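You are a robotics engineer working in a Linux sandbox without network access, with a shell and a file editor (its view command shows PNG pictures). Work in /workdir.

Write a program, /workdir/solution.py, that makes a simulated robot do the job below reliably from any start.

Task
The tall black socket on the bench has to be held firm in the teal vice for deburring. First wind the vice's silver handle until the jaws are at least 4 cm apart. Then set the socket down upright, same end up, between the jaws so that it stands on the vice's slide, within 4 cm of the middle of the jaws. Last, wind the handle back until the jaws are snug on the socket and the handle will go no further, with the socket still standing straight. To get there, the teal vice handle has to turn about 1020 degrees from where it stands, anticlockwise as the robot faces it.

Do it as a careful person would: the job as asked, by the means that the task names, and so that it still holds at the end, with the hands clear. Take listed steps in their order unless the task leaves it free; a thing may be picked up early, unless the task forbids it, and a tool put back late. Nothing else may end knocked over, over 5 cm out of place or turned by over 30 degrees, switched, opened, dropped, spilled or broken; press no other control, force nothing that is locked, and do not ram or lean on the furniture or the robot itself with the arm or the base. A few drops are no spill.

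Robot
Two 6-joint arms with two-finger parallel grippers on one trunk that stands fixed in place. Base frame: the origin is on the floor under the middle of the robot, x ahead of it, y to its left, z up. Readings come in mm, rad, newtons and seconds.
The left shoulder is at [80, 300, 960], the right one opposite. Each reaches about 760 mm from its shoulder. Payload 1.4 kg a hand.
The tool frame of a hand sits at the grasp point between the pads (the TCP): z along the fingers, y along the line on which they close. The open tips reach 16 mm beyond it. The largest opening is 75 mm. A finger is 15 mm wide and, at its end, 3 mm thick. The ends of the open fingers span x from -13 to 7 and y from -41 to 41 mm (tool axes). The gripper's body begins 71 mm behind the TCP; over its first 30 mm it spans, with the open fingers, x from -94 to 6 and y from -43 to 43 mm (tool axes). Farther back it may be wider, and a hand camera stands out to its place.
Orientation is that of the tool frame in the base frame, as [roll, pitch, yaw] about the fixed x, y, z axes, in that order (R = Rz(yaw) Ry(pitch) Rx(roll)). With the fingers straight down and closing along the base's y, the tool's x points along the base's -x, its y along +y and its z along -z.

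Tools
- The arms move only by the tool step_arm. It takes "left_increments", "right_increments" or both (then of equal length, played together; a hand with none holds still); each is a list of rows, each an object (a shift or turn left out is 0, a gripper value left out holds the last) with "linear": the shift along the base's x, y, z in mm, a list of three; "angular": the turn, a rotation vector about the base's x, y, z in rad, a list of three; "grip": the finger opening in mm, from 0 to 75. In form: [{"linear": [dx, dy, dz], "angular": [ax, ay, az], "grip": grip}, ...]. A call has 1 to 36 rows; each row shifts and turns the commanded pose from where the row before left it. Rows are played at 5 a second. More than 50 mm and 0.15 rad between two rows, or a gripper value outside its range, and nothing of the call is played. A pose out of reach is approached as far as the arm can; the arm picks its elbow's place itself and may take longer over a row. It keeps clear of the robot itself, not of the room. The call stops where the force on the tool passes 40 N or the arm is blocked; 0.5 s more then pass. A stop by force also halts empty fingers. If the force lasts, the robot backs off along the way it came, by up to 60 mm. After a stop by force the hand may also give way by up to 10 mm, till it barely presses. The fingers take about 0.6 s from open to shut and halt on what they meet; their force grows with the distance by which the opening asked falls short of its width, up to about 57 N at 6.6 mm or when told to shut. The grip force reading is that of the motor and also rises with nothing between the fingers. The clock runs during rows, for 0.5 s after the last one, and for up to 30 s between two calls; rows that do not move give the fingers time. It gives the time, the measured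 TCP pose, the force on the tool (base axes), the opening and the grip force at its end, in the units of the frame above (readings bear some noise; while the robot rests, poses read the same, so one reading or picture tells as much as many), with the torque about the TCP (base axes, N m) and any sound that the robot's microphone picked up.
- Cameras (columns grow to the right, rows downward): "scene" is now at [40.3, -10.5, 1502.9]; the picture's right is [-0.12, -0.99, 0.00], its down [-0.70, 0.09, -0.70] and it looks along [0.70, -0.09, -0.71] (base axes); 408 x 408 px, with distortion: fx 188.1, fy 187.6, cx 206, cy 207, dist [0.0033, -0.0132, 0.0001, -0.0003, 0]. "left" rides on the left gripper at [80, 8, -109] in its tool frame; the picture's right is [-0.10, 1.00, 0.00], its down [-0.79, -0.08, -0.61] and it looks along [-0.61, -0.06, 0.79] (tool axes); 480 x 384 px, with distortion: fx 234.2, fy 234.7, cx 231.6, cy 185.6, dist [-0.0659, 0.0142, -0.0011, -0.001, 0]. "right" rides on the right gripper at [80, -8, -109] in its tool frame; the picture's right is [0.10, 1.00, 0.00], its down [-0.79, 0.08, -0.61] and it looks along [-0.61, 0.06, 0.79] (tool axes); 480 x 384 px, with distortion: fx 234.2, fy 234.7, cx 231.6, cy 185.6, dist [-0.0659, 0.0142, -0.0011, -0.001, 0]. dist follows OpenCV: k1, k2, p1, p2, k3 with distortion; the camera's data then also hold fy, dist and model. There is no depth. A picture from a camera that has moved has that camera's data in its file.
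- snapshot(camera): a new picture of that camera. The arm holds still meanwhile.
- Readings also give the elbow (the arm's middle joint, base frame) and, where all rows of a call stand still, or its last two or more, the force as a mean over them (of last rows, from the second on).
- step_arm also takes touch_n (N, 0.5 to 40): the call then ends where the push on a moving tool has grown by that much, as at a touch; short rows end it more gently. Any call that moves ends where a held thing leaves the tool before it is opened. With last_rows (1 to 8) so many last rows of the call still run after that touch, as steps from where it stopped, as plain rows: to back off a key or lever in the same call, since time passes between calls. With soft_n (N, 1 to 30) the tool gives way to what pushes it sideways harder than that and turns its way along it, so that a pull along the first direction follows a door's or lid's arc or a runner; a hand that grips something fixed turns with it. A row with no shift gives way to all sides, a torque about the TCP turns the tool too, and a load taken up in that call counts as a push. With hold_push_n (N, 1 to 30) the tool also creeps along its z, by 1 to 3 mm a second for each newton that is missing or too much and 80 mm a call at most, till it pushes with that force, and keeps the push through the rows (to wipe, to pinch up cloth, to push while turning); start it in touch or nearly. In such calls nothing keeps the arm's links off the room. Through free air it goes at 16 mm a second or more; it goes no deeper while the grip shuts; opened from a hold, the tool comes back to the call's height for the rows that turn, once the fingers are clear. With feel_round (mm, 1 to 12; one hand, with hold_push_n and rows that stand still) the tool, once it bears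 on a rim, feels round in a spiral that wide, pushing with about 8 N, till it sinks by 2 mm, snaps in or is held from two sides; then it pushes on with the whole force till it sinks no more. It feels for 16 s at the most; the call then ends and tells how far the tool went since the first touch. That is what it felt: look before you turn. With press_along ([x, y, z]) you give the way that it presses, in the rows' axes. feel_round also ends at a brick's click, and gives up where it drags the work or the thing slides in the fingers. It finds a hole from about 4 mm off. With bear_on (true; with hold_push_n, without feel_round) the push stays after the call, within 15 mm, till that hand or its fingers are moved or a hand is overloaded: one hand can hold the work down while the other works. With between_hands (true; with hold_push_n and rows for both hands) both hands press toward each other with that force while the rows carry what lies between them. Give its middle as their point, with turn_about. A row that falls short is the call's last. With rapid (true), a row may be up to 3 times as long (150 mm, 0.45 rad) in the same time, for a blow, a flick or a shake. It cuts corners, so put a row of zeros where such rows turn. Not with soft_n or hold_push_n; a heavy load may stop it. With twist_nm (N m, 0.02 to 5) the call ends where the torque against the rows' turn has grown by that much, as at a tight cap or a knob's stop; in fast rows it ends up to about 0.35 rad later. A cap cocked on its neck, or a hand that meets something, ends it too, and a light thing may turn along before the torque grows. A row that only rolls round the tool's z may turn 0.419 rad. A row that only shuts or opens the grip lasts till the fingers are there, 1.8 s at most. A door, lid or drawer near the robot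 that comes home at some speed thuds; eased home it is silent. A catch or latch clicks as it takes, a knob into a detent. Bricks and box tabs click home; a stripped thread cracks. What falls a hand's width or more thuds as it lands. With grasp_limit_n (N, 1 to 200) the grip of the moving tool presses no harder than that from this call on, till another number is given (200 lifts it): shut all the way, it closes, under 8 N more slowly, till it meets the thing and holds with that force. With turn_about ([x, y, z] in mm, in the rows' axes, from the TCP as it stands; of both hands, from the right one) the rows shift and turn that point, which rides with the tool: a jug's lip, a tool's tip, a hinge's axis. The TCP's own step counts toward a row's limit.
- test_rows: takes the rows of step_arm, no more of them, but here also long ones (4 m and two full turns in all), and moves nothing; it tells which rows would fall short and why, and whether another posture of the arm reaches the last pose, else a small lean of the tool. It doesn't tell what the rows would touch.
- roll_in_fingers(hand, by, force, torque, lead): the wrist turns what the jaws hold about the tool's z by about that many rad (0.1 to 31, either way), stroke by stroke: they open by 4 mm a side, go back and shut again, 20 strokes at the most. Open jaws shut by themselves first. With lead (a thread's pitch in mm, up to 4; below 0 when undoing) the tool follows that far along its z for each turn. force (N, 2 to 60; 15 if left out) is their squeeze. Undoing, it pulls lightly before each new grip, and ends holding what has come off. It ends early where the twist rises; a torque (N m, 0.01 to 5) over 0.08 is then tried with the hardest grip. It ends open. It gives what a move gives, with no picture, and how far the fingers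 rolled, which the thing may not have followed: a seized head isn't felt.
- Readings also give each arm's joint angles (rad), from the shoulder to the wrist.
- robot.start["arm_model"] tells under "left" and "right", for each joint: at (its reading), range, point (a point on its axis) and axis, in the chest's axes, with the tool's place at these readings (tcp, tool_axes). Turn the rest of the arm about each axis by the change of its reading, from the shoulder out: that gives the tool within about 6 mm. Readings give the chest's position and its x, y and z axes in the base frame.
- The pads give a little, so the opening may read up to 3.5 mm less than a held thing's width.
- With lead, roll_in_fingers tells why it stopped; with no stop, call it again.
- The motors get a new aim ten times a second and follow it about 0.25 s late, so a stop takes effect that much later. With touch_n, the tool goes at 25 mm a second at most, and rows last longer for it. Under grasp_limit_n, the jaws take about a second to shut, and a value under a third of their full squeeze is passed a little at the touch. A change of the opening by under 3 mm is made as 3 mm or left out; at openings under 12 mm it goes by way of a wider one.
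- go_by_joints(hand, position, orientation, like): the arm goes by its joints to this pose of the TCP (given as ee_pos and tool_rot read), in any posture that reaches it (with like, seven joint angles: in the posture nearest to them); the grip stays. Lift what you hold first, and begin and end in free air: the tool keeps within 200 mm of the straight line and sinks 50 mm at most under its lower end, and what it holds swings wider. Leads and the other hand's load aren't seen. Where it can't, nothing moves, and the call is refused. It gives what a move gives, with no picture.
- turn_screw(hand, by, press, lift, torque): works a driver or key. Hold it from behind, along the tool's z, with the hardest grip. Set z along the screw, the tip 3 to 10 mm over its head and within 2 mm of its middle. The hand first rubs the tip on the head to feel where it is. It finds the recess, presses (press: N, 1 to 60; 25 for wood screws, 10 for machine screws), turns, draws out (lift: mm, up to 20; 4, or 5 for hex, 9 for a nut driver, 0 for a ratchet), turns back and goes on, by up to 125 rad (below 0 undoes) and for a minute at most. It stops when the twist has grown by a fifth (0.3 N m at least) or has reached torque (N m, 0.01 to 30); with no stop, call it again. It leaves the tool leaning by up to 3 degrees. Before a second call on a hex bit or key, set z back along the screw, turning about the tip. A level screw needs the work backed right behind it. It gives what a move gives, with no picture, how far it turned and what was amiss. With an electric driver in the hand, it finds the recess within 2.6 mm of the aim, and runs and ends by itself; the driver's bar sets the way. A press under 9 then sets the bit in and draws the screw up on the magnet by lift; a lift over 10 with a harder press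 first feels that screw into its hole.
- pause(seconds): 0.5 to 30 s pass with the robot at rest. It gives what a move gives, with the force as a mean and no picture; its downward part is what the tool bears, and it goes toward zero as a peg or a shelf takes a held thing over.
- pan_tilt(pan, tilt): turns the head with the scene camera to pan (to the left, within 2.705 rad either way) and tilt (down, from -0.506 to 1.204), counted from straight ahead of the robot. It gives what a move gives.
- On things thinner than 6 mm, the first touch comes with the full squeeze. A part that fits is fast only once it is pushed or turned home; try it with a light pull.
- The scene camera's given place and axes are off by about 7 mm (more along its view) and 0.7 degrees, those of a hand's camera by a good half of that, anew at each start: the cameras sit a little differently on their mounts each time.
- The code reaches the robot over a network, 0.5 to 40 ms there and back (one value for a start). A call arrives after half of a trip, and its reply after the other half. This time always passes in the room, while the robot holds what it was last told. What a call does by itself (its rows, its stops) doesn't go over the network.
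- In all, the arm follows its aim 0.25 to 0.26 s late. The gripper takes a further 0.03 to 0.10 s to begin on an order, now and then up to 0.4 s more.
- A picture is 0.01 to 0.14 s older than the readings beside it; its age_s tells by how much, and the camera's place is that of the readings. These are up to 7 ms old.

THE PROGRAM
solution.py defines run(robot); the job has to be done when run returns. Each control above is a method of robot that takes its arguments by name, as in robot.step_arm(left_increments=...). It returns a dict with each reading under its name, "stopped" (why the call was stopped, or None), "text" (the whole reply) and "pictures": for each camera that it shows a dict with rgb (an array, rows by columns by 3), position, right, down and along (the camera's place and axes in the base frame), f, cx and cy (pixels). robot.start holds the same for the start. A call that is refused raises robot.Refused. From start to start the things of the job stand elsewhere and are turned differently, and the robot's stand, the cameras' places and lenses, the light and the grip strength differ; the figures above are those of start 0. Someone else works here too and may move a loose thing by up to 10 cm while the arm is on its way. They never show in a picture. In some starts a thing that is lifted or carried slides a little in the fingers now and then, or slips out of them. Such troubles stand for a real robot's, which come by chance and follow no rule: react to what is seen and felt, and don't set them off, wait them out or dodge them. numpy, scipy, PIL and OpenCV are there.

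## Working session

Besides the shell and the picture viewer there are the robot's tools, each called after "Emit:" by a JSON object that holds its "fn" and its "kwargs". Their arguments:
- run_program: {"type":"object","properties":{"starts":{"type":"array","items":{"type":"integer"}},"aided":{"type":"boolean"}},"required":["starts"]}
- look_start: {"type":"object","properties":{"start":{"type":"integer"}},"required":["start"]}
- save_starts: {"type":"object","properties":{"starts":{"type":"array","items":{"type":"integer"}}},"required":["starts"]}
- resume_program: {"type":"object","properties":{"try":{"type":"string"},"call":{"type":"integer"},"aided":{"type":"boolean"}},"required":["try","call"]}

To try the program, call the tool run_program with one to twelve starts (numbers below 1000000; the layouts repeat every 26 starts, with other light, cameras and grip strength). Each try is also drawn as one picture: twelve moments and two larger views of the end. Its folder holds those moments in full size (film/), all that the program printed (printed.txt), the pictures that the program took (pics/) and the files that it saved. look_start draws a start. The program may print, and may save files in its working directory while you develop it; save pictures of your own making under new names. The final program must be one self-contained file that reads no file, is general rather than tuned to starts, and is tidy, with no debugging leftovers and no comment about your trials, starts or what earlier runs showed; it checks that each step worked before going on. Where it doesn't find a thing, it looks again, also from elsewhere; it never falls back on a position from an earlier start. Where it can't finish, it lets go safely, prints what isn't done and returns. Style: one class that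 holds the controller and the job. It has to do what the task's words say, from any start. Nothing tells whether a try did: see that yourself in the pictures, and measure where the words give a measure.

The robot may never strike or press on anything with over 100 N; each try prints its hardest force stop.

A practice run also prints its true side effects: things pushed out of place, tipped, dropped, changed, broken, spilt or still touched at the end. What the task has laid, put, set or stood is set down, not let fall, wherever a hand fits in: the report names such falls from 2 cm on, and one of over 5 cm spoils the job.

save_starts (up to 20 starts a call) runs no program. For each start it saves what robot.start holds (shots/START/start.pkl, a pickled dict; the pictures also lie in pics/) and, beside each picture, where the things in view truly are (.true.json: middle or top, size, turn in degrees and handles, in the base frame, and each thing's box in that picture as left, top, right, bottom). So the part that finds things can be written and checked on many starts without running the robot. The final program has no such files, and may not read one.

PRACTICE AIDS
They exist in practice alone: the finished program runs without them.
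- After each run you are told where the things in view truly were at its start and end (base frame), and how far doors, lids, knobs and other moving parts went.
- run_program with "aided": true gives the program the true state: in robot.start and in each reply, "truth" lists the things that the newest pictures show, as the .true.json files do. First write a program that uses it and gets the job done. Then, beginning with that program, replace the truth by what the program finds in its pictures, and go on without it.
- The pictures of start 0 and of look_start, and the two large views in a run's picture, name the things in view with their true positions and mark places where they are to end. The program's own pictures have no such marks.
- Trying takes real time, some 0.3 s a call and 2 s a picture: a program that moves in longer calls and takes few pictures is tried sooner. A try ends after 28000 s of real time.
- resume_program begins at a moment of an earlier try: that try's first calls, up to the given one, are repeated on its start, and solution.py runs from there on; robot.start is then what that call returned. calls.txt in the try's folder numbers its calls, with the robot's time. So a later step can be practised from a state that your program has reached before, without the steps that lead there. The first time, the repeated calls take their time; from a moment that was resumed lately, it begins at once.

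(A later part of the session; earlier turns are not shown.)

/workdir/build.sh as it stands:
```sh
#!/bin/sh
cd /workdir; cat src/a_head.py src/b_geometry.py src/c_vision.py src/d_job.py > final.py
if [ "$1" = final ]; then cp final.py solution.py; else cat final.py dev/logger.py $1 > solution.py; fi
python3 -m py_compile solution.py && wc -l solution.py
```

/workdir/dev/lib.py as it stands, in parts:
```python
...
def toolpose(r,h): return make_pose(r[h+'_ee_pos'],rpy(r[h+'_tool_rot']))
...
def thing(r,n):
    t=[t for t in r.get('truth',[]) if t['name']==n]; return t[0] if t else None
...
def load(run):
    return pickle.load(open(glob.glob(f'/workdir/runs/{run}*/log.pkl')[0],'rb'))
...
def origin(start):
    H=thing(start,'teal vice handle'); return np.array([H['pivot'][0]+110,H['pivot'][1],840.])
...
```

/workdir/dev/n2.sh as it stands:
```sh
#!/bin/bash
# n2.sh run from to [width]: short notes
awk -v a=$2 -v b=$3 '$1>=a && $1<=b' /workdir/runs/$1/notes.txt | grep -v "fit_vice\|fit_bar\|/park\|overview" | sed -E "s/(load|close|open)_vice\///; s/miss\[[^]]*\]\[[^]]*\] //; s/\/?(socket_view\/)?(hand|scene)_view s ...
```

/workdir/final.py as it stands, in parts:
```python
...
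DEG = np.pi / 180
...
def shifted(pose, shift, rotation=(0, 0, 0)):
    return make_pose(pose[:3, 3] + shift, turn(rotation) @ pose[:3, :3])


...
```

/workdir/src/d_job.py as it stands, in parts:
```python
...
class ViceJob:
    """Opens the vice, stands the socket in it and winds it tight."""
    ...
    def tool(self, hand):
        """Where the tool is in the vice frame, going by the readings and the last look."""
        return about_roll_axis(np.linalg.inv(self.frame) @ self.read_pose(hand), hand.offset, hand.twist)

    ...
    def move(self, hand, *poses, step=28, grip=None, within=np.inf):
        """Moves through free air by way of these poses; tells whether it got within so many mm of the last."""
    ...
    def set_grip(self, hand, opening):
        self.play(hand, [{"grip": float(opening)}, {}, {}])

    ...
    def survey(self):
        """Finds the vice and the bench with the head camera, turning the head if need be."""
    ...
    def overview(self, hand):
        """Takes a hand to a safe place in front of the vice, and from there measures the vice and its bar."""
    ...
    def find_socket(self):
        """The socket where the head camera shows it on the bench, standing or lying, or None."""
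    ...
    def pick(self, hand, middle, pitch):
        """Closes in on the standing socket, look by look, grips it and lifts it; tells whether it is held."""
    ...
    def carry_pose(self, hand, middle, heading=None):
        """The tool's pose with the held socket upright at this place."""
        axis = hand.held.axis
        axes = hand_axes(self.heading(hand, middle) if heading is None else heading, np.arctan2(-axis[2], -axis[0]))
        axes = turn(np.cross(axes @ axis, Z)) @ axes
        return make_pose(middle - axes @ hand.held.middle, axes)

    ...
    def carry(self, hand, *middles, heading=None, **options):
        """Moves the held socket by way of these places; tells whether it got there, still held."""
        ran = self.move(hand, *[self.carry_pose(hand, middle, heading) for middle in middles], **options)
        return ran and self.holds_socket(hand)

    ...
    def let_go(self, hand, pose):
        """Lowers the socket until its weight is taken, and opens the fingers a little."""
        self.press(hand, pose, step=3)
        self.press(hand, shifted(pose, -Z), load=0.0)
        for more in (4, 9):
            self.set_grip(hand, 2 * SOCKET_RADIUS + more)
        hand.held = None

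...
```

```bash
cd /workdir && dev/n2.sh 019_start38 88 200 135 | grep -v "let_go\|grip_socket/press"
```

```text
 88 plan left 12 None
 89 fetch/pick/move l t181 at[-105.7 -176.1 90.4] el1.67 w74.9 S[-33. -220. 37.] t0
 90 fetch/pick PIC S[-33. -220. 37.] t0
 90 locate_socket [-30. -222.5 42. ] yaw 64 up 89 m0.00 s0.91
 91 fetch/pick/move l t183 at[-63.2 -202.7 81.5] el1.34 w74.9 S[-33. -220. 37.] t0
 92 fetch/pick PIC S[-33. -220. 37.] t0
 92 locate_socket None
 95 find_socket PIC S[-33. -220. 37.] t0
 95 find_socket [-31.4 -224. 37.5] yaw 0 up 90 m1.00 s0.00
 98 examine/move r t198 at[-90.9 -227.3 116. ] el0.64 w74.6 S[-33. -220. 37.] t0
 99 examine PIC S[-33. -220. 37.] t0
 99 trace_socket [-31.6 -218.7 38.1] yaw 0 up 90 m0.82 s0.00
 99 top_sign 4.00
 99 trace_socket [-14.7 -215.4 21.5] yaw 8 up 0 m0.77 s0.00
 99 top_sign 1.00
100 examine/move r t201 at[-92.5 -286.3 115.7] el0.69 w74.6 S[-33. -220. 37.] t0
101 examine PIC S[-33. -220. 37.] t0
101 trace_socket [-31.8 -214.9 39. ] yaw 0 up 90 m0.88 s0.00
101 top_sign 4.00
101 trace_socket [-19. -199.9 21.2] yaw 50 up 0 m0.79 s0.00
101 top_sign 1.05
102 examine/move r t203 at[-87.2 -249.5 115.5] el0.71 w74.6 S[-33. -220. 37.] t0
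103 examine PIC S[-33. -220. 37.] t0
103 trace_socket [-30.6 -213.7 36.4] yaw 0 up 90 m0.89 s0.00
103 top_sign 4.00
103 trace_socket [-15.1 -204.3 22.9] yaw 31 up 0 m0.81 s0.00
103 top_sign 1.00
104 examine/move r t205 at[-228.6 -248.2 115.7] el1.69 w74.6 S[-33. -220. 37.] t0
104 examine [-30.6 -213.7 36.4] yaw 0 up 90 m0.89 s0.00
104 plan left 15 None
107 plan left 15 None
108 fetch/pick/move l t217 at[-104.7 -169. 92.6] el1.64 w74.9 S[-33. -220. 37.] t0
109 fetch/pick PIC S[-33. -220. 37.] t0
109 locate_socket [-29.8 -220.2 41.7] yaw 53 up 89 m0.00 s0.91
110 fetch/pick/move l t219 at[-62.9 -199.2 82. ] el1.30 w74.9 S[-33. -220. 37.] t0
111 fetch/pick PIC S[-33. -220. 37.] t0
111 locate_socket [-30.4 -221.9 42.6] yaw 62 up 89 m0.00 s0.91
112 fetch/pick/move l t221 at[-33.6 -219.6 72.4] el1.00 w74.9 S[-33. -220. 37.] t0
113 fetch/pick PIC S[-33. -220. 37.] t0
113 locate_socket [-30.5 -222. 43.5] yaw 61 up 89 m0.00 s0.94
114 fetch/pick/grip_socket/set_grip l t222 at[-33.4 -219.1 72.2] el1.00 w33.9 S[-33. -220. 38.] t0
116 fetch/pick/carry/move l t226 at[-28.7 -222.6 127.1] el0.95 w0.0 S[-39. -215. 37.] t0 stopped in row 5 (left hand): the held thing l
117 fetch/free_hand/move l t227 at[-29.3 -222.2 152.1] el0.88 w0.0 S[-39. -215. 37.] t0
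120 find_socket PIC S[-39. -215. 37.] t0
120 find_socket [-39.4 -220. 37.5] yaw 0 up 90 m0.99 s0.00
120 plan left 18 None
122 plan left 18 None
123 fetch/pick/move l t242 at[-111.9 -172.1 92.8] el1.62 w74.9 S[-39. -215. 37.] t0
124 fetch/pick PIC S[-39. -215. 37.] t0
124 locate_socket [-34.5 -215. 41.7] yaw 58 up 89 m0.00 s0.91
125 fetch/pick/move l t244 at[-67.5 -194.7 83. ] el1.30 w74.9 S[-39. -215. 37.] t0
126 fetch/pick PIC S[-39. -215. 37.] t0
126 locate_socket [-33.8 -214.2 42.6] yaw 72 up 89 m0.00 s0.88
127 fetch/pick/move l t246 at[-39.1 -213.4 74.4] el1.01 w74.9 S[-39. -215. 37.] t0
128 fetch/pick PIC S[-39. -215. 37.] t0
128 locate_socket [-33.8 -213.7 43. ] yaw 52 up 89 m0.00 s0.94
129 fetch/pick/move l t247 at[-37.8 -213.8 77.1] el1.00 w74.9 S[-39. -215. 37.] t0
130 fetch/pick PIC S[-39. -215. 37.] t0
130 locate_socket [-33.8 -213.8 43.1] yaw 62 up 89 m0.00 s0.97
131 fetch/pick/move l t248 at[-36.8 -212.7 75.2] el1.00 w74.9 S[-39. -215. 37.] t0
132 fetch/pick PIC S[-39. -215. 37.] t0
132 locate_socket [-33.9 -213.9 43.1] yaw 61 up 89 m0.00 s0.88
133 fetch/pick/move l t250 at[-37.3 -209.9 70. ] el1.01 w74.9 S[-39. -215. 37.] t0
134 fetch/pick PIC S[-39. -215. 37.] t0
134 locate_socket [-33.4 -213.6 43.1] yaw 62 up 89 m0.00 s0.97
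135 fetch/pick/grip_socket/set_grip l t251 at[-37.8 -209.7 69.1] el1.01 w33.9 S[-39. -215. 38.] t0
137 fetch/pick/carry/move l t254 at[-38.4 -210.2 90.9] el0.96 w33.9 S[-40. -214. 56.] t1
138 fetch/insert/carry_to/carry/move l t257 at[-49.4 -139.9 245.8] el1.07 w0.0 S[15. -163. 17.] t90 stopped in row 7 (left hand): the h
139 fetch/free_hand/move l t258 at[-49.9 -137.6 277.8] el0.93 w0.0 S[15. -163. 17.] t90
142 find_socket PIC S[15. -163. 17.] t90
142 find_socket [16.6 -164. 17.4] yaw 15 up 0 m0.99 s0.00
145 examine/move r t271 at[-232.6 -128.6 122.3] el2.05 w74.6 S[15. -163. 17.] t90
145 examine None
148 stands_in_vice/move r t274 at[-167.6 -61.2 213.3] el1.05 w74.6 S[15. -163. 17.] t90
149 stands_in_vice/look_at_vice PIC S[15. -163. 17.] t90
152 wind/move r t279 at[-189.4 1.3 31.2] el1.53 w39.7 S[15. -163. 17.] t90
153 wind/face_handle/move r t283 at[-174.7 -43.1 73. ] el1.46 w39.7 S[15. -163. 17.] t90
154 wind/look_at_jaws/look_at_vice PIC S[15. -163. 17.] t90
155 wind/face_handle/move r t287 at[-173.3 0.2 29.4] el1.45 w39.7 S[15. -163. 17.] t90
156 wind/move r t288 at[-138.5 -0.7 30.1] el1.30 w39.7 S[15. -163. 17.] t90
157 wind/set_grip r t290 at[-138.6 0.1 30.2] el1.30 w8.6 S[15. -163. 17.] t90
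158 wind/stroke/press r t293 at[-137.4 38.6 53.1] el1.30 w8.6 S[15. -163. 17.] t90
159 wind/stroke/press r t295 at[-136.7 44.5 74. ] el1.30 w8.6 S[15. -163. 17.] t90
160 wind/press r t296 at[-137.2 43.6 71.5] el1.31 w39.7 S[15. -163. 17.] t90
161 wind/set_grip r t297 at[-137.2 43.6 71.4] el1.31 w39.7 S[15. -163. 17.] t90
162 wind/move r t298 at[-173.8 43.5 69.9] el1.46 w39.7 S[15. -163. 17.] t90
163 wind/face_handle/move r t304 at[-172.7 -45.1 81. ] el1.43 w39.7 S[15. -163. 17.] t90
164 wind/look_at_jaws/look_at_vice PIC S[15. -163. 17.] t90
165 wind/face_handle/move r t306 at[-173.1 -45.5 76.7] el1.45 w39.7 S[15. -163. 17.] t90
166 wind/move r t308 at[-137.6 -45.2 75.6] el1.29 w39.7 S[15. -163. 17.] t90
167 wind/set_grip r t309 at[-137.3 -45. 75.8] el1.29 w8.6 S[15. -163. 17.] t90
168 wind/stroke/press r t312 at[-136.8 -22.9 38.1] el1.30 w8.6 S[15. -163. 17.] t90
169 wind/stroke/press r t315 at[-135. 20.3 37.4] el1.30 w8.6 S[15. -163. 17.] t90
170 wind/stroke/press r t318 at[-133.9 42.7 74.7] el1.30 w8.6 S[15. -163. 17.] t90
171 wind/press r t319 at[-133.2 43.6 76.9] el1.30 w39.7 S[15. -163. 17.] t90
172 wind/set_grip r t320 at[-133.2 43.6 76.8] el1.30 w39.7 S[15. -163. 17.] t90
173 wind/move r t322 at[-170. 42.2 71.1] el1.46 w39.7 S[15. -163. 17.] t90
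174 wind/face_handle/move r t328 at[-168.9 -44.5 77. ] el1.42 w39.7 S[15. -163. 17.] t90
175 wind/look_at_jaws/look_at_vice PIC S[15. -163. 17.] t90
176 wind/face_handle/move r t329 at[-168.8 -45. 74.5] el1.43 w39.7 S[15. -163. 17.] t90
177 wind/move r t331 at[-132.5 -44.1 75.3] el1.27 w39.7 S[15. -163. 17.] t90
178 wind/set_grip r t332 at[-132.3 -43.4 75.7] el1.26 w8.6 S[15. -163. 17.] t90
179 wind/stroke/press r t335 at[-132. -22.4 39.4] el1.28 w8.6 S[15. -163. 17.] t90
180 wind/stroke/press r t338 at[-130.5 20.4 38.9] el1.28 w8.6 S[15. -163. 17.] t90
181 wind/stroke/press r t340 at[-130.5 42.6 74.3] el1.28 w8.6 S[15. -163. 17.] t90
182 wind/press r t341 at[-130.8 42.5 72.6] el1.28 w39.7 S[15. -163. 17.] t90
183 wind/set_grip r t343 at[-130.9 42.5 72.5] el1.28 w39.7 S[15. -163. 17.] t90
184 wind/move r t344 at[-167.9 43.7 71.9] el1.45 w39.7 S[15. -163. 17.] t90
185 wind/face_handle/move r t350 at[-167. -42.1 77.2] el1.40 w39.7 S[15. -163. 17.] t90
186 wind/look_at_jaws/look_at_vice PIC S[15. -163. 17.] t90
187 wind/face_handle/move r t352 at[-166.2 -44.2 73.2] el1.42 w39.7 S[15. -163. 17.] t90
188 wind/move r t354 at[-131. -43. 75.2] el1.26 w39.7 S[15. -163. 17.] t90
189 wind/set_grip r t355 at[-130.9 -43. 76.1] el1.26 w8.6 S[15. -163. 17.] t90
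190 wind/stroke/press r t358 at[-130.3 -22.2 39.7] el1.26 w8.6 S[15. -163. 17.] t90
191 wind/stroke/press r t360 at[-128.7 20.1 40.2] el1.26 w8.6 S[15. -163. 17.] t90
192 wind/stroke/press r t363 at[-127.1 39.7 74.5] el1.27 w8.6 S[15. -163. 17.] t90
193 wind/press r t364 at[-126.8 39.7 70.1] el1.28 w39.7 S[15. -163. 17.] t90
194 wind/set_grip r t365 at[-126.8 39.7 70. ] el1.28 w39.7 S[15. -163. 17.] t90
195 wind/move r t367 at[-163.6 42.8 68.6] el1.43 w39.7 S[15. -163. 17.] t90
196 wind/face_handle/move r t373 at[-164.6 -43.8 76.8] el1.41 w39.7 S[15. -163. 17.] t90
197 wind/look_at_jaws/look_at_vice PIC S[15. -163. 17.] t90
198 wind/face_handle/move r t375 at[-163. -43.9 74.7] el1.41 w39.7 S[15. -163. 17.] t90
199 wind/move r t376 at[-128.9 -45.3 76.7] el1.26 w39.7 S[15. -163. 17.] t90
200 wind/set_grip r t378 at[-127.8 -44.2 75.8] el1.25 w8.6 S[15. -163. 17.] t90
```

View /workdir/runs/019_start38/film.png

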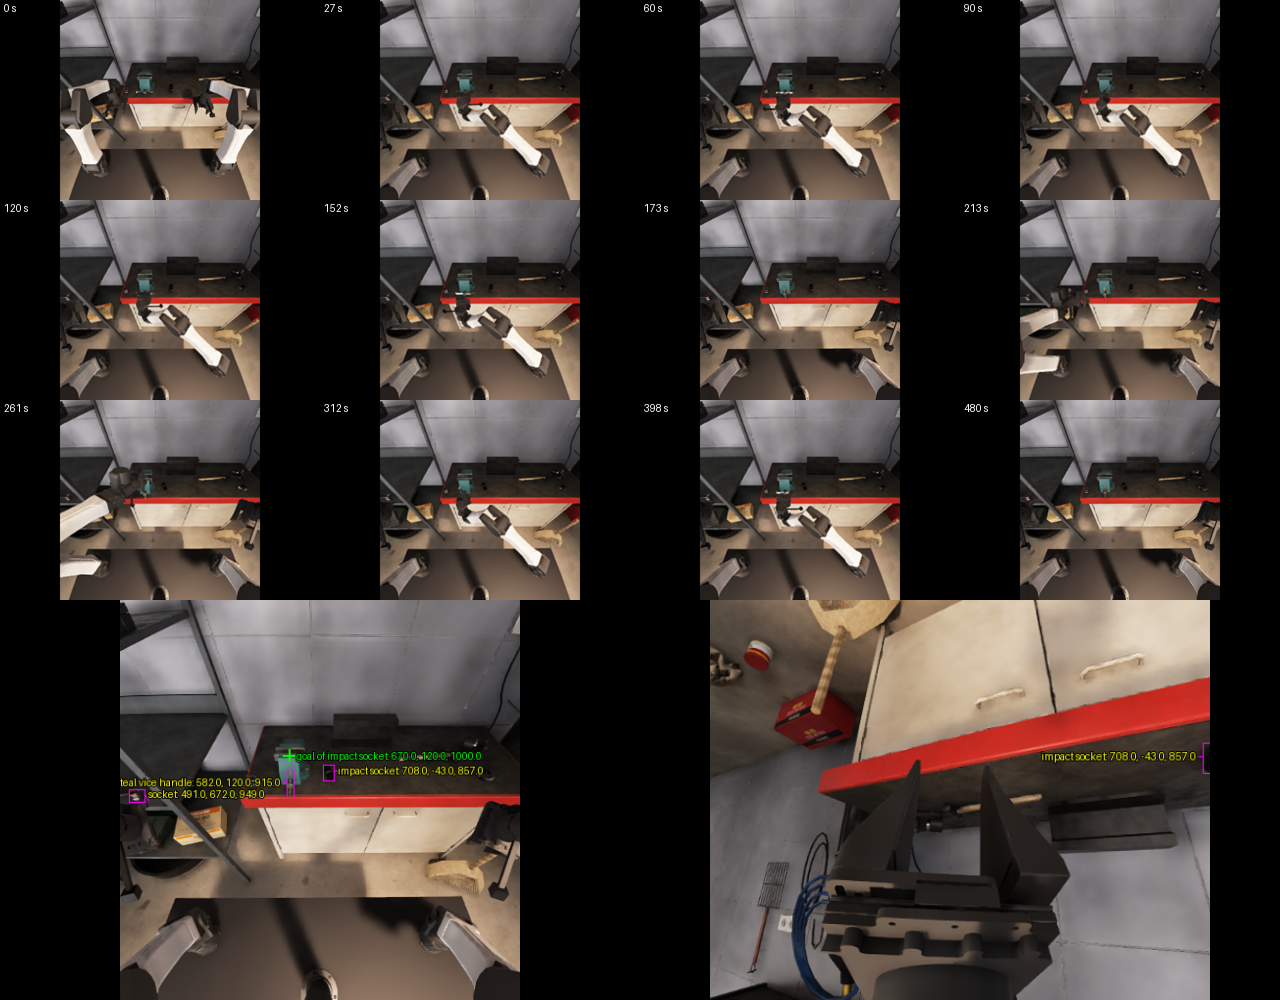

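```bash
cd /workdir && cat > dev/s1.py <<'E'
from lib import *
for f in sorted(glob.glob('runs/01[2-5]*/log.pkl')+glob.glob('runs/019*/log.pkl')+glob.glob('runs/0[2-9]*/log.pkl')):
    if len(sys.argv)>1 and not any(a in f for a in sys.argv[1:]): continue
    start,log=pickle.load(open(f,'rb'))
    if 'truth' not in start: continue
    O=origin(start); held=None; line=''
    for n,(name,tag,k,r,st) in enumerate(log,1):
        if name!='step_arm': continue
        side=next(iter(k)).split('_')[0]; w=r[side+'_grip_width']; S=thing(r,'impact socket'); T=toolpose(r,side)
        if held is None and 31<w<36 and 'set_grip' in tag and r[side+'_grip_force']>10:
            held=Record(t=r['time_s'],n=n,F=r[side+'_grip_force'],rel=[],p=T[:3,3],d=0,side=side)
        if held:
            held.d+=np.linalg.norm(T[:3,3]-held.p); held.p=T[:3,3]
            if w>30 and w<36 and S: held.rel.append(S['centre'][2]-T[2,3])
            if w<30 or w>36:
                line+=f" | {side[0]} F{held.F:.0f} {r['time_s']-held.t:.0f}s d{held.d:.0f} dz {held.rel[0]:.0f}>{min(held.rel):.0f}"+(f" SLIP@{n} {tag.split('/')[-3]} {r['stopped'][:18] if r['stopped'] else ''}" if w<30 else ''); held=None
    print(f.split('/')[1],line)
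E
python3 dev/s1.py; grep -h "side effects" runs/01[345]*/printed.txt | head -3
```

```text
012_start0  | r F57 12s d128 dz -26>-29 | l F57 26s d474 dz -17>-20
012_start10  | r F50 21s d307 dz -49>-56
012_start11 
012_start12  | l F50 26s d527 dz -34>-37
012_start23  | r F53 23s d301 dz -24>-28
012_start3  | r F52 3s d58 dz -35>-37 SLIP@99 pick stopped in row 5 ( | r F52 21s d303 dz -34>-38
012_start4 
012_start5  | l F52 26s d532 dz -38>-41
012_start6  | r F56 30s d323 dz -10>-14
012_start7  | r F50 24s d304 dz -30>-34
013_start26  | r F57 12s d128 dz -25>-28 | l F57 28s d499 dz -16>-19
013_start28  | r F52 21s d308 dz -23>-28
013_start29  | r F52 20s d294 dz -35>-38
013_start30  | r F50 30s d322 dz -51>-55
013_start31  | l F52 25s d537 dz -37>-40
013_start32  | r F56 20s d297 dz -8>-14
013_start36  | r F50 20s d310 dz -47>-54
013_start37  | l F50 24s d529 dz -22>-26
013_start38  | l F50 8s d384 dz -34>-38 SLIP@99 carry_to stopped in row 22 
013_start49  | r F54 21s d295 dz -24>-29
014_start27  | r F56 13s d132 dz -32>-34 | l F55 24s d447 dz -40>-43
014_start33  | r F51 20s d300 dz -29>-33
014_start34  | r F52 31s d343 dz -12>-27
014_start35  | r F55 20s d298 dz -36>-40
014_start39  | l F50 3s d55 dz -40>-42 SLIP@96 pick stopped in row 5 ( | l F50 26s d538 dz -40>-44
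014_start40  | r F50 3s d53 dz -42>-44 SLIP@97 pick stopped in row 5 (
014_start41  | l F54 26s d551 dz -40>-44
014_start42  | r F56 21s d300 dz -43>-48
014_start43  | r F56 20s d295 dz -28>-31
014_start44  | r F55 21s d306 dz -42>-48
014_start45  | r F56 23s d298 dz -32>-36
014_start46  | r F50 5s d138 dz -38>-45 SLIP@97 carry_to stopped in row 4 (
015_start3 
015_start38 
015_start39 
015_start40 Traceback (most recent call last):
  File "/workdir/dev/s1.py", line 16, in <module>
    line+=f" | {side[0]} F{held.F:.0f} {r['time_s']-held.t:.0f}s d{held.d:.0f} dz {held.rel[0]:.0f}>{min(held.rel):.0f}"+(f" SLIP@{n} {tag.split('/')[-3]} {r['stopped'][:18] if r['stopped'] else ''}" if w<30 else ''); held=None
                                                                                                                                       ~~~~~~~~~~~~~~^^^^
IndexError: list index out of range
```

```bash
cd /workdir && cat dev/x1.py; for r in runs/015*; do echo "== $r"; dev/n2.sh $(basename $r) 5 100 170 | grep -v "PIC\|locate" | tail -9; done; python3 dev/s1.py 019_
```

```text
GRIP_LENGTH = 48.0
def trial(self):
    self.survey(); self.overview(self.winder)
    middle = self.find_socket()
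    hand = self.hands["right"]; self.overview(hand); pitch = 24 * DEG
    if self.pick(hand, middle, pitch):
        m = hand.held.source
        for goal in (m + (0, 40, 110), m + (0, 0, 140), m + (0, 60, 110), m + (0, 0, 110), m + (0, 60, 110), m + (0, 0, 40)):
            if not self.carry(hand, goal): break
            self.hand_view(hand)
ViceJob.run = trial
== runs/015_start3
 14 pick/set_grip r t23 at[-35. -219.1 37.2] el1.97 w33.3 S[-33. -220. 38.] t0
 15 pick/press r t25 at[-34.2 -219. 38.9] el1.97 w33.3 S[-33. -220. 38.] t1
 16 pick/carry/move r t27 at[-35.9 -219.1 61.6] el1.95 w33.3 S[-35. -220. 60.] t1
 17 carry/move r t28 at[-36.5 -176.6 146.7] el1.75 w33.3 S[-35. -178. 145.] t1
 19 carry/move r t30 at[-35.2 -218.2 177.7] el1.70 w33.3 S[-35. -217. 176.] t1
 21 carry/move r t31 at[-34.5 -159.6 148.1] el1.71 w33.3 S[-33. -160. 147.] t1
 23 carry/move r t33 at[-34.8 -218.4 147.7] el1.79 w33.3 S[-34. -217. 147.] t1
 25 carry/move r t34 at[-36.2 -159.7 146.6] el1.72 w33.3 S[-35. -161. 146.] t1
 27 carry/move r t36 at[-35.3 -217.5 77.7] el1.92 w33.3 S[-35. -217. 77.] t1
== runs/015_start38
 14 pick/set_grip r t26 at[-34.8 -219.5 37.8] el1.50 w33.3 S[-33. -221. 38.] t0
 15 pick/press r t28 at[-34. -218.7 39.1] el1.50 w33.3 S[-33. -221. 38.] t0
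 16 pick/carry/move r t30 at[-36. -219.2 58.1] el1.48 w33.3 S[-34. -222. 53.] t2
 17 carry/move r t31 at[-36.3 -178.5 144. ] el1.20 w33.3 S[-34. -181. 139.] t2
 19 carry/move r t33 at[-34.5 -219.7 178.9] el1.21 w33.3 S[-33. -221. 174.] t3
 21 carry/move r t34 at[-35.5 -157.1 147.4] el1.13 w33.3 S[-33. -159. 143.] t2
 23 carry/move r t36 at[-34.4 -216.8 146.3] el1.30 w33.3 S[-33. -218. 141.] t3
 25 carry/move r t37 at[-38.4 -157.3 149.3] el1.14 w33.3 S[-36. -159. 145.] t2
 27 carry/move r t39 at[-31.7 -218.6 86. ] el1.44 w33.3 S[-31. -219. 82.] t3
== runs/015_start39
 14 pick/set_grip r t26 at[-35.6 -218.2 36.8] el1.80 w33.6 S[-33. -220. 38.] t0
 15 pick/press r t27 at[-34.7 -218.3 38.2] el1.79 w33.6 S[-33. -220. 38.] t0
 16 pick/carry/move r t29 at[-35.9 -218.7 62.2] el1.78 w33.6 S[-34. -220. 61.] t0
 17 carry/move r t31 at[-38.7 -177.5 148.4] el1.54 w33.6 S[-37. -178. 146.] t0
 19 carry/move r t32 at[-37.2 -218. 183.4] el1.54 w33.4 S[-37. -217. 182.] t1
 21 carry/move r t34 at[-37.1 -158.7 147.5] el1.49 w33.4 S[-35. -160. 146.] t1
 23 carry/move r t35 at[-34.4 -216.8 148.2] el1.61 w33.4 S[-34. -216. 147.] t1
 25 carry/move r t37 at[-34.5 -158.4 148.3] el1.47 w33.4 S[-33. -159. 147.] t0
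 27 carry/move r t38 at[-35. -217.9 80. ] el1.75 w33.4 S[-34. -217. 80.] t1
== runs/015_start40
 15 pick/set_grip r t27 at[-38. -226.4 39.5] el1.85 w33.3 S[-33. -219. 38.] t0
 16 pick/press r t28 at[-37.5 -225.5 40.8] el1.85 w33.3 S[-33. -218. 38.] t0
 17 pick/carry/move r t30 at[-37.1 -227.7 63.2] el1.82 w33.3 S[-34. -219. 59.] t1
 18 carry/move r t32 at[-37.8 -187.4 147.8] el1.59 w33.3 S[-34. -181. 143.] t1
 20 carry/move r t33 at[-36.9 -229.6 178.3] el1.58 w33.3 S[-34. -221. 174.] t1
 22 carry/move r t35 at[-40.1 -166.4 148.5] el1.55 w33.3 S[-37. -159. 144.] t0
 24 carry/move r t36 at[-36.9 -227.3 150. ] el1.66 w33.3 S[-33. -220. 146.] t1
 26 carry/move r t38 at[-38.8 -169. 151.3] el1.54 w33.3 S[-36. -162. 148.] t0
 28 carry/move r t40 at[-38.2 -227.9 81.2] el1.80 w33.3 S[-35. -219. 78.] t1
== runs/015_start46
 14 pick/set_grip r t25 at[-33.6 -222.2 36.6] el1.92 w33.1 S[-33. -219. 38.] t1
 15 pick/press r t27 at[-32.7 -222. 37.9] el1.92 w33.1 S[-32. -219. 38.] t1
 16 pick/carry/move r t29 at[-33. -222.8 62.7] el1.89 w33.1 S[-33. -219. 62.] t1
 17 carry/move r t30 at[-34.1 -187.3 148.3] el1.68 w33.1 S[-34. -185. 147.] t1
 19 carry/move r t32 at[-34.6 -221.7 178.3] el1.66 w33.1 S[-36. -217. 177.] t1
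 21 carry/move r t33 at[-33.4 -161. 144.2] el1.63 w33.1 S[-34. -158. 144.] t1
 23 carry/move r t35 at[-31.5 -220.4 149.6] el1.72 w33.1 S[-33. -215. 148.] t1
 25 carry/move r t36 at[-34.8 -164.5 147.8] el1.65 w33.1 S[-35. -162. 143.] t1
 27 carry/move r t38 at[-21. -218.5 115. ] el1.85 w0.0 S[-38. -124. 17.] t90 stopped in row 5 (right hand): the held thing left the tool; the commanded pose is now the me
019_start32  | r F56 27s d312 dz -8>-12
019_start38  | l F50 3s d55 dz -35>-38 SLIP@116 pick stopped in row 5 ( | l F50 6s d193 dz -32>-36 SLIP@138 carry_to stopped in row 7 (
019_start40  | r F50 5s d149 dz -40>-43 SLIP@98 carry_to stopped in row 4 ( | r F50 7s d74 dz -21>-23 SLIP@119 load_vice stopped in row 21 
019_start46  | r F50 20s d300 dz -38>-42
019_start47  | r F59 12s d137 dz -26>-29 | l F58 25s d461 dz -51>-55
019_start48  | r F59 11s d130 dz -14>-16 | l F59 27s d491 dz -47>-52
```

```bash
cd /workdir && python3 - <<'E'
import pickle
s,log=pickle.load(open('runs/019_start38/log.pkl','rb'))
for n in (116,137,138):
    print(n,log[n-1][3]['text'][:700]); print([ (round(r.get('linear',[0,0,0])[0]),round(r.get('linear',[0,0,0])[1]),round(r.get('linear',[0,0,0])[2])) for r in log[n-1][2]['left_increments']])
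E
dev/n2.sh 019_start40 86 200 135 | grep -v "let_go\|grip_socket/press"; dev/n2.sh 019_start46 86 150 135 | grep -v "let_go\|grip_socket/press\|PIC"
```

```text
116 time_s: 225.8
left_ee_pos: [660.6, -106.1, 968.2]
left_tool_rot: [-2.908, 1.4, 2.812]
left_contact_force: [-0.5, -0.2, -2.6]
left_mean force: [-0.79, 0.6, -3.87]
left_wrist_torque: [0.07, 0.04, 0.06]
left_grip_width: 0.0
left_grip_force: 37.6
left_joint angles: [0.599, 1.035, 0.0, 0.951, -0.248, 1.602, 0.045]
left_elbow: [264.0, 160.9, 1095.0]
right_ee_pos: [240.8, -401.6, 1047.6]
right_tool_rot: [-3.14, 0.533, 2.639]
right_contact_force: [-0.7, 1.4, -2.3]
right_mean force: [-0.94, 1.12, -1.98]
right_wrist_torque: [0.01, 0.07, -0.01]
right_grip_width: 74.6
right_grip_force: 0.1
right_joint angles: [-0.515, -0.527, 0.0, 1.979, 1.159, 1.566, -0.01]
right_elbow: [-38.1, -244.9, 1188.3]
left joi
[(-1, -1, 28), (0, 1, 8), (0, 1, 8), (0, 0, 0), (0, 0, 0)]
137 time_s: 254.4
left_ee_pos: [650.4, -94.0, 931.9]
left_tool_rot: [-3.026, 1.253, 2.697]
left_contact_force: [0.0, -1.5, -5.3]
left_mean force: [-0.07, 0.18, -6.5]
left_wrist_torque: [-0.04, -0.01, 0.04]
left_grip_width: 33.9
left_grip_force: 49.7
left_joint angles: [0.592, 1.035, 0.0, 0.962, -0.112, 1.593, 0.045]
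left_elbow: [264.9, 162.1, 1095.1]
right_ee_pos: [240.7, -401.5, 1047.5]
right_tool_rot: [-3.14, 0.531, 2.639]
right_contact_force: [-0.5, 0.9, 0.0]
right_mean force: [-0.23, 0.18, -0.37]
right_wrist_torque: [0.01, 0.0, -0.03]
right_grip_width: 74.6
right_grip_force: 0.0
right_joint angles: [-0.513, -0.527, 0.0, 1.979, 1.159, 1.567, -0.009]
right_elbow: [-38.1, -244.9, 1188.3]
left j
[(1, -3, 35), (-1, 0, 8), (-1, 0, 8), (0, 0, 0), (0, 0, 0)]
138 time_s: 256.9
left_ee_pos: [640.6, -23.5, 1086.9]
left_tool_rot: [-2.925, 1.361, 2.881]
left_contact_force: [-1.1, 0.6, 0.0]
left_wrist_torque: [0.02, -0.04, 0.01]
left_grip_width: 0.0
left_grip_force: 31.5
left_joint angles: [0.513, 0.682, 0.0, 1.075, 0.019, 1.602, 0.052]
left_elbow: [222.1, 209.0, 1165.0]
right_ee_pos: [240.8, -401.3, 1047.5]
right_tool_rot: [-3.14, 0.531, 2.639]
right_contact_force: [0.5, 0.4, 0.4]
right_wrist_torque: [0.02, 0.0, 0.04]
right_grip_width: 74.6
right_grip_force: 0.1
right_joint angles: [-0.513, -0.527, 0.0, 1.979, 1.159, 1.567, -0.009]
right_elbow: [-38.1, -244.9, 1188.3]
left joints allow a turn about the tool's z of: [2.094, -1.92]
chest position: [-0.1, -
[(-1, 2, 15), (-1, 1, 19), (-1, 1, 19), (-3, 22, 13), (-6, 22, 12), (-5, 21, 16), (-5, 20, 16), (-5, 19, 16), (-5, 21, 16), (3, 27, 3), (0, 26, -1), (0, 26, -1), (0, 25, 0), (0, 24, 0), (0, 26, 0), (1, 26, 0), (13, 11, -31), (9, 11, -17), (9, 11, -17), (9, 12, -17), (0, 0, 0), (0, 0, 0), (0, 0, 0)]
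 86 find_socket PIC S[-33. -220. 37.] t0
 86 find_socket [-27.4 -224. 37.5] yaw 0 up 90 m1.00 s0.00
 86 plan right 15 None
 88 plan right 15 None
 89 fetch/pick/move r t181 at[-111.8 -253.9 91.2] el2.32 w74.7 S[-33. -220. 37.] t0
 90 fetch/pick PIC S[-33. -220. 37.] t0
 90 locate_socket [-31.4 -227.4 40.3] yaw 116 up 89 m0.00 s0.97
 91 fetch/pick/move r t183 at[-67.8 -240.5 79. ] el2.12 w74.7 S[-33. -220. 37.] t0
 92 fetch/pick PIC S[-33. -220. 37.] t0
 92 locate_socket [-30.7 -228.9 40.9] yaw 116 up 89 m0.00 s1.00
 93 fetch/pick/move r t185 at[-33.9 -229.3 70.7] el1.96 w74.7 S[-33. -220. 37.] t0
 94 fetch/pick PIC S[-33. -220. 37.] t0
 94 locate_socket [-30.6 -228.6 41.3] yaw 118 up 89 m0.00 s0.94
 95 fetch/pick/grip_socket/set_grip r t186 at[-33.9 -230.4 68.5] el1.95 w33.3 S[-33. -220. 38.] t1
 97 fetch/pick/carry/move r t190 at[-34.6 -229.6 95.4] el1.93 w33.3 S[-34. -220. 62.] t1
 98 fetch/insert/carry_to/carry/move r t192 at[-26.1 -162.8 197. ] el1.68 w0.0 S[-43. -132. 17.] t90 stopped in row 4 (right hand): the
 99 fetch/free_hand/move r t193 at[-27.3 -162.3 225.9] el1.60 w0.0 S[-43. -132. 17.] t90
102 find_socket PIC S[-43. -132. 17.] t90
102 find_socket [-43.4 -132. 17.4] yaw 105 up 0 m0.95 s0.00
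105 examine/move r t207 at[-102.6 -136.5 116.2] el0.85 w75.1 S[-43. -132. 17.] t90
106 examine PIC S[-43. -132. 17.] t90
106 trace_socket [-47.9 -118.4 49. ] yaw 0 up 90 m0.44 s0.00
106 top_sign -1.14
106 trace_socket [-34.2 -136.5 12.4] yaw -79 up 0 m0.90 s0.00
106 top_sign -2.00
107 examine/move r t209 at[-84.2 -172.7 116. ] el0.93 w75.1 S[-43. -132. 17.] t90
108 examine PIC S[-43. -132. 17.] t90
108 trace_socket [-31.6 -149.8 41.4] yaw 0 up 90 m0.51 s0.00
108 top_sign 1.00
108 trace_socket [-35.1 -136.4 14.6] yaw -79 up 0 m0.91 s0.00
108 top_sign -2.00
109 examine/move r t211 at[-95.8 -156. 111.5] el1.02 w75.1 S[-43. -132. 17.] t90
110 examine PIC S[-43. -132. 17.] t90
110 trace_socket [-25.7 -149.6 34.5] yaw 0 up 90 m0.51 s0.00
110 top_sign 0.90
110 trace_socket [-36.1 -134.1 16.1] yaw -81 up 0 m0.91 s0.00
110 top_sign -2.00
111 examine/move r t214 at[-230. -154.9 113.7] el1.71 w75.1 S[-43. -132. 17.] t90
111 examine [-36.1 -134.1 16.1] yaw 99 up -0 m0.91 s0.00
111 plan_raising right ease 0.97 grasp [-8. 0. 0.] lean 8 pitch 57 put [-67.3 -201.6 24.2] pitch 57
112 rs/move r t220 at[-57.7 -142.2 109.1] el1.13 w48.1 S[-43. -132. 17.] t90
113 rs PIC S[-43. -132. 17.] t90
113 trace_socket [-37.6 -133.9 16.8] yaw 100 up 0 m0.93 s0.00
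114 rs/move r t223 at[-58.1 -142.1 52.6] el1.30 w48.1 S[-43. -132. 17.] t90
115 rs PIC S[-43. -132. 17.] t90
115 trace_socket [-35.9 -136.1 13.5] yaw 99 up 0 m0.88 s0.00
116 rs/move r t225 at[-39.2 -136.8 26.3] el1.22 w48.1 S[-44. -133. 17.] t90
117 rs/grip_socket/set_grip r t226 at[-38.4 -136.8 25.7] el1.22 w33.3 S[-36. -132. 17.] t90
119 rs/move r t233 at[-59.4 -200.2 44.4] el1.41 w0.0 S[18. -165. 17.] t90 stopped in row 21 (right hand): the held thing left the tool;
120 rs/move r t238 at[-230.2 -213.6 173.7] el1.89 w0.0 S[46. -154. 17.] t90
122 find_socket PIC S[46. -154. 17.] t90
122 find_socket [48.6 -160. 17.4] yaw 105 up 0 m0.95 s0.00
125 examine/move r t250 at[-64.3 -168. 114.9] el0.70 w74.7 S[46. -154. 17.] t90
126 examine PIC S[46. -154. 17.] t90
126 trace_socket [59.2 -183.2 43.5] yaw 0 up 90 m0.42 s0.00
126 top_sign 1.22
126 trace_socket [57.9 -159.5 14.1] yaw -70 up 0 m0.87 s0.00
126 top_sign -2.00
127 examine/move r t252 at[-32.8 -242. 114.3] el0.61 w74.7 S[46. -154. 17.] t90
128 examine PIC S[46. -154. 17.] t90
128 trace_socket [53.7 -137.5 38.7] yaw 0 up 90 m0.49 s0.00
128 top_sign 0.73
128 trace_socket [55.4 -162.3 15.9] yaw -65 up 0 m0.82 s0.00
128 top_sign -2.00
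129 examine/move r t254 at[-55.6 -208.9 115.5] el0.92 w74.7 S[46. -154. 17.] t90
130 examine PIC S[46. -154. 17.] t90
130 trace_socket [74.1 -175.1 36.4] yaw 0 up 90 m0.54 s0.00
130 top_sign 1.22
130 trace_socket [53.2 -159.5 18.5] yaw -64 up 0 m0.93 s0.00
130 top_sign -2.00
131 examine/move r t257 at[-230.9 -208.9 115.3] el1.87 w74.7 S[46. -154. 17.] t90
131 examine [53.2 -159.5 18.5] yaw 116 up -0 m0.93 s0.00
132 park r t263 at[-404.6 -521.2 194.7] el2.00 w74.7 S[46. -154. 17.] t90
 86 find_socket [-31.6 -220. 37.5] yaw 0 up 90 m0.99 s0.00
 86 plan right 21 None
 88 plan right 24 None
 89 fetch/pick/move r t180 at[-118.8 -246.5 91.6] el2.27 w74.6 S[-33. -220. 37.] t0
 90 locate_socket [-29.3 -224.6 39. ] yaw 92 up 89 m0.00 s0.91
 91 fetch/pick/move r t182 at[-68.4 -236.3 77.9] el2.06 w74.6 S[-33. -220. 37.] t0
 92 locate_socket [-29.4 -224.1 39.6] yaw 101 up 89 m0.00 s0.94
 93 fetch/pick/move r t184 at[-32.7 -226.4 69.9] el1.90 w74.6 S[-33. -220. 37.] t0
 94 locate_socket [-29.9 -221.9 40.2] yaw 107 up 89 m0.00 s0.94
 95 fetch/pick/move r t186 at[-33.5 -222.9 70.3] el1.89 w74.6 S[-33. -220. 37.] t0
 96 locate_socket [-29.7 -221.6 40.7] yaw 101 up 89 m0.00 s0.94
 97 fetch/pick/grip_socket/set_grip r t188 at[-33.5 -222.9 70.3] el1.89 w33.1 S[-33. -220. 38.] t0
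 99 fetch/pick/carry/move r t191 at[-33.5 -222.2 96. ] el1.86 w33.1 S[-34. -218. 61.] t1
100 fetch/insert/carry_to/carry/move r t193 at[-33.5 -136.1 184.3] el1.51 w33.1 S[-33. -134. 150.] t1
101 fetch/insert/line_up/carry/move r t195 at[-31.4 -120.9 179.3] el1.42 w33.1 S[-33. -116. 145.] t1
102 follow_held [25.4 -0.3 15.2] 26
103 fetch/insert/line_up/carry/move r t197 at[-28.7 -92.8 180.2] el1.24 w33.1 S[-26. -94. 151.] t3
104 follow_held [25.4 -0.3 15.4] 25
105 fetch/insert/line_up/carry/move r t199 at[-29.2 -61.7 178.6] el1.19 w33.1 S[-26. -60. 150.] t1
106 follow_held [25.4 -0.3 15.4] 25
107 fetch/insert/line_up/carry/move r t201 at[-29.1 -30.4 179.8] el1.05 w33.1 S[-26. -29. 150.] t2
108 follow_held [25.4 -0.3 15.4] 25
109 fetch/insert/line_up/carry/move r t202 at[-30. -3.1 179. ] el0.92 w33.1 S[-28. -2. 149.] t2
110 follow_held [25.4 -0.3 15.4] 25
115 fetch/insert/set_down/move r t211 at[-33.2 -4.9 197.9] el0.85 w44.2 S[-26. 1. 134.] t0
116 fetch/insert/set_down/withdraw/move r t214 at[-229.9 -134.6 200.9] el2.13 w44.2 S[-26. 1. 134.] t0
117 fetch/stands_in_vice/move r t215 at[-166.1 -61.6 213.3] el1.52 w75.0 S[-26. 1. 134.] t0
121 wind/move r t220 at[-188.7 0.2 29.6] el1.95 w40.0 S[-26. 1. 134.] t0
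122 wind/face_handle/move r t224 at[-171.7 -40.5 71.7] el1.89 w40.0 S[-26. 1. 134.] t0
124 wind/face_handle/move r t228 at[-173.2 -2.4 28.6] el1.90 w40.0 S[-26. 1. 134.] t0
125 wind/move r t230 at[-136.5 0.1 32. ] el1.78 w40.0 S[-26. 1. 134.] t0
126 wind/set_grip r t231 at[-136.4 -1. 31.7] el1.78 w8.6 S[-26. 1. 134.] t0
127 wind/stroke/press r t234 at[-136.9 37.9 52.6] el1.78 w8.6 S[-25. 1. 134.] t0
128 wind/stroke/press r t236 at[-136.5 44.4 75.3] el1.78 w8.6 S[-25. 1. 134.] t0
129 wind/press r t237 at[-136.1 43.9 75.2] el1.78 w39.6 S[-25. 1. 134.] t0
130 wind/set_grip r t238 at[-136.1 43.9 75.2] el1.78 w39.6 S[-25. 1. 134.] t0
131 wind/move r t240 at[-170.8 43.5 74. ] el1.89 w39.6 S[-25. 1. 134.] t0
132 wind/face_handle/move r t246 at[-172.1 -43.3 73.5] el1.90 w39.6 S[-25. 1. 134.] t0
134 wind/face_handle/move r t248 at[-171.4 -44.9 76.3] el1.89 w39.6 S[-25. 1. 134.] t0
135 wind/move r t249 at[-136.7 -41.9 76.9] el1.78 w39.6 S[-25. 1. 134.] t0
136 wind/set_grip r t250 at[-136.5 -41.1 76.5] el1.78 w8.6 S[-25. 1. 134.] t0
137 wind/stroke/press r t253 at[-135.4 -21.3 42.4] el1.78 w8.6 S[-24. 1. 134.] t0
138 wind/stroke/press r t256 at[-134.2 18. 41.8] el1.78 w8.6 S[-23. 1. 134.] t0
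139 wind/stroke/press r t259 at[-132.7 36.9 74.7] el1.78 w8.6 S[-22. 1. 134.] t0
140 wind/press r t260 at[-132.8 38.5 73.1] el1.78 w39.6 S[-22. 1. 134.] t0
141 wind/set_grip r t261 at[-132.7 38.4 73.1] el1.78 w39.6 S[-22. 1. 134.] t0
142 wind/move r t262 at[-166.6 44.9 73.3] el1.87 w39.6 S[-22. 1. 134.] t0
143 wind/face_handle/move r t269 at[-169.4 -45.4 74.4] el1.89 w39.6 S[-22. 1. 134.] t0
145 wind/face_handle/move r t270 at[-168.6 -42.6 77.8] el1.88 w39.6 S[-22. 1. 134.] t0
146 wind/move r t272 at[-133.9 -42.9 77.6] el1.78 w39.6 S[-22. 1. 134.] t0
147 wind/set_grip r t273 at[-133.8 -42.9 75.7] el1.78 w8.6 S[-22. 1. 134.] t0
148 wind/stroke/press r t276 at[-133. -22.5 40.3] el1.77 w8.6 S[-21. 1. 134.] t0
149 wind/stroke/press r t279 at[-131.5 19.1 40.7] el1.77 w8.6 S[-20. 1. 134.] t0
150 wind/stroke/press r t282 at[-130.2 39. 75.3] el1.77 w8.6 S[-19. 1. 134.] t0
```

```bash
cd /workdir && cat > dev/x4.py <<'E'

def trial(self):
    global GRIP_LENGTH
    self.survey(); self.overview(self.winder)
    socket = self.find_socket(); middle = socket.middle
    hand = self.hands["right"]; self.overview(hand); pitch = 20 * DEG
    for cycle in range(10):
        GRIP_LENGTH = (45.0, 17.0)[cycle >= 5]
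        if self.pick(hand, middle, pitch):
            m = hand.held.source
            for goal in (m + (0, 60, 110), m + (0, 0, 110), m + (0, 0, 30), m + (0, 0, 10)):
                if not self.carry(hand, goal): break
            else:
                pose = self.carry_pose(hand, m); self.let_go(hand, pose); self.set_grip(hand, 75)
                self.move(hand, shifted(pose, 32 * Z - 50 * X), step=8); middle = m
                continue
        hand.held, hand.load = None, 0.0
        self.move(hand, shifted(self.tool(hand), 30 * Z))
        socket = self.find_socket()
        if not socket or socket.axis[2] < 0.7: break
        middle = socket.middle; self.overview(hand)
ViceJob.run = trial
E
./build.sh dev/x4.py
```

```text
1364 solution.py
```

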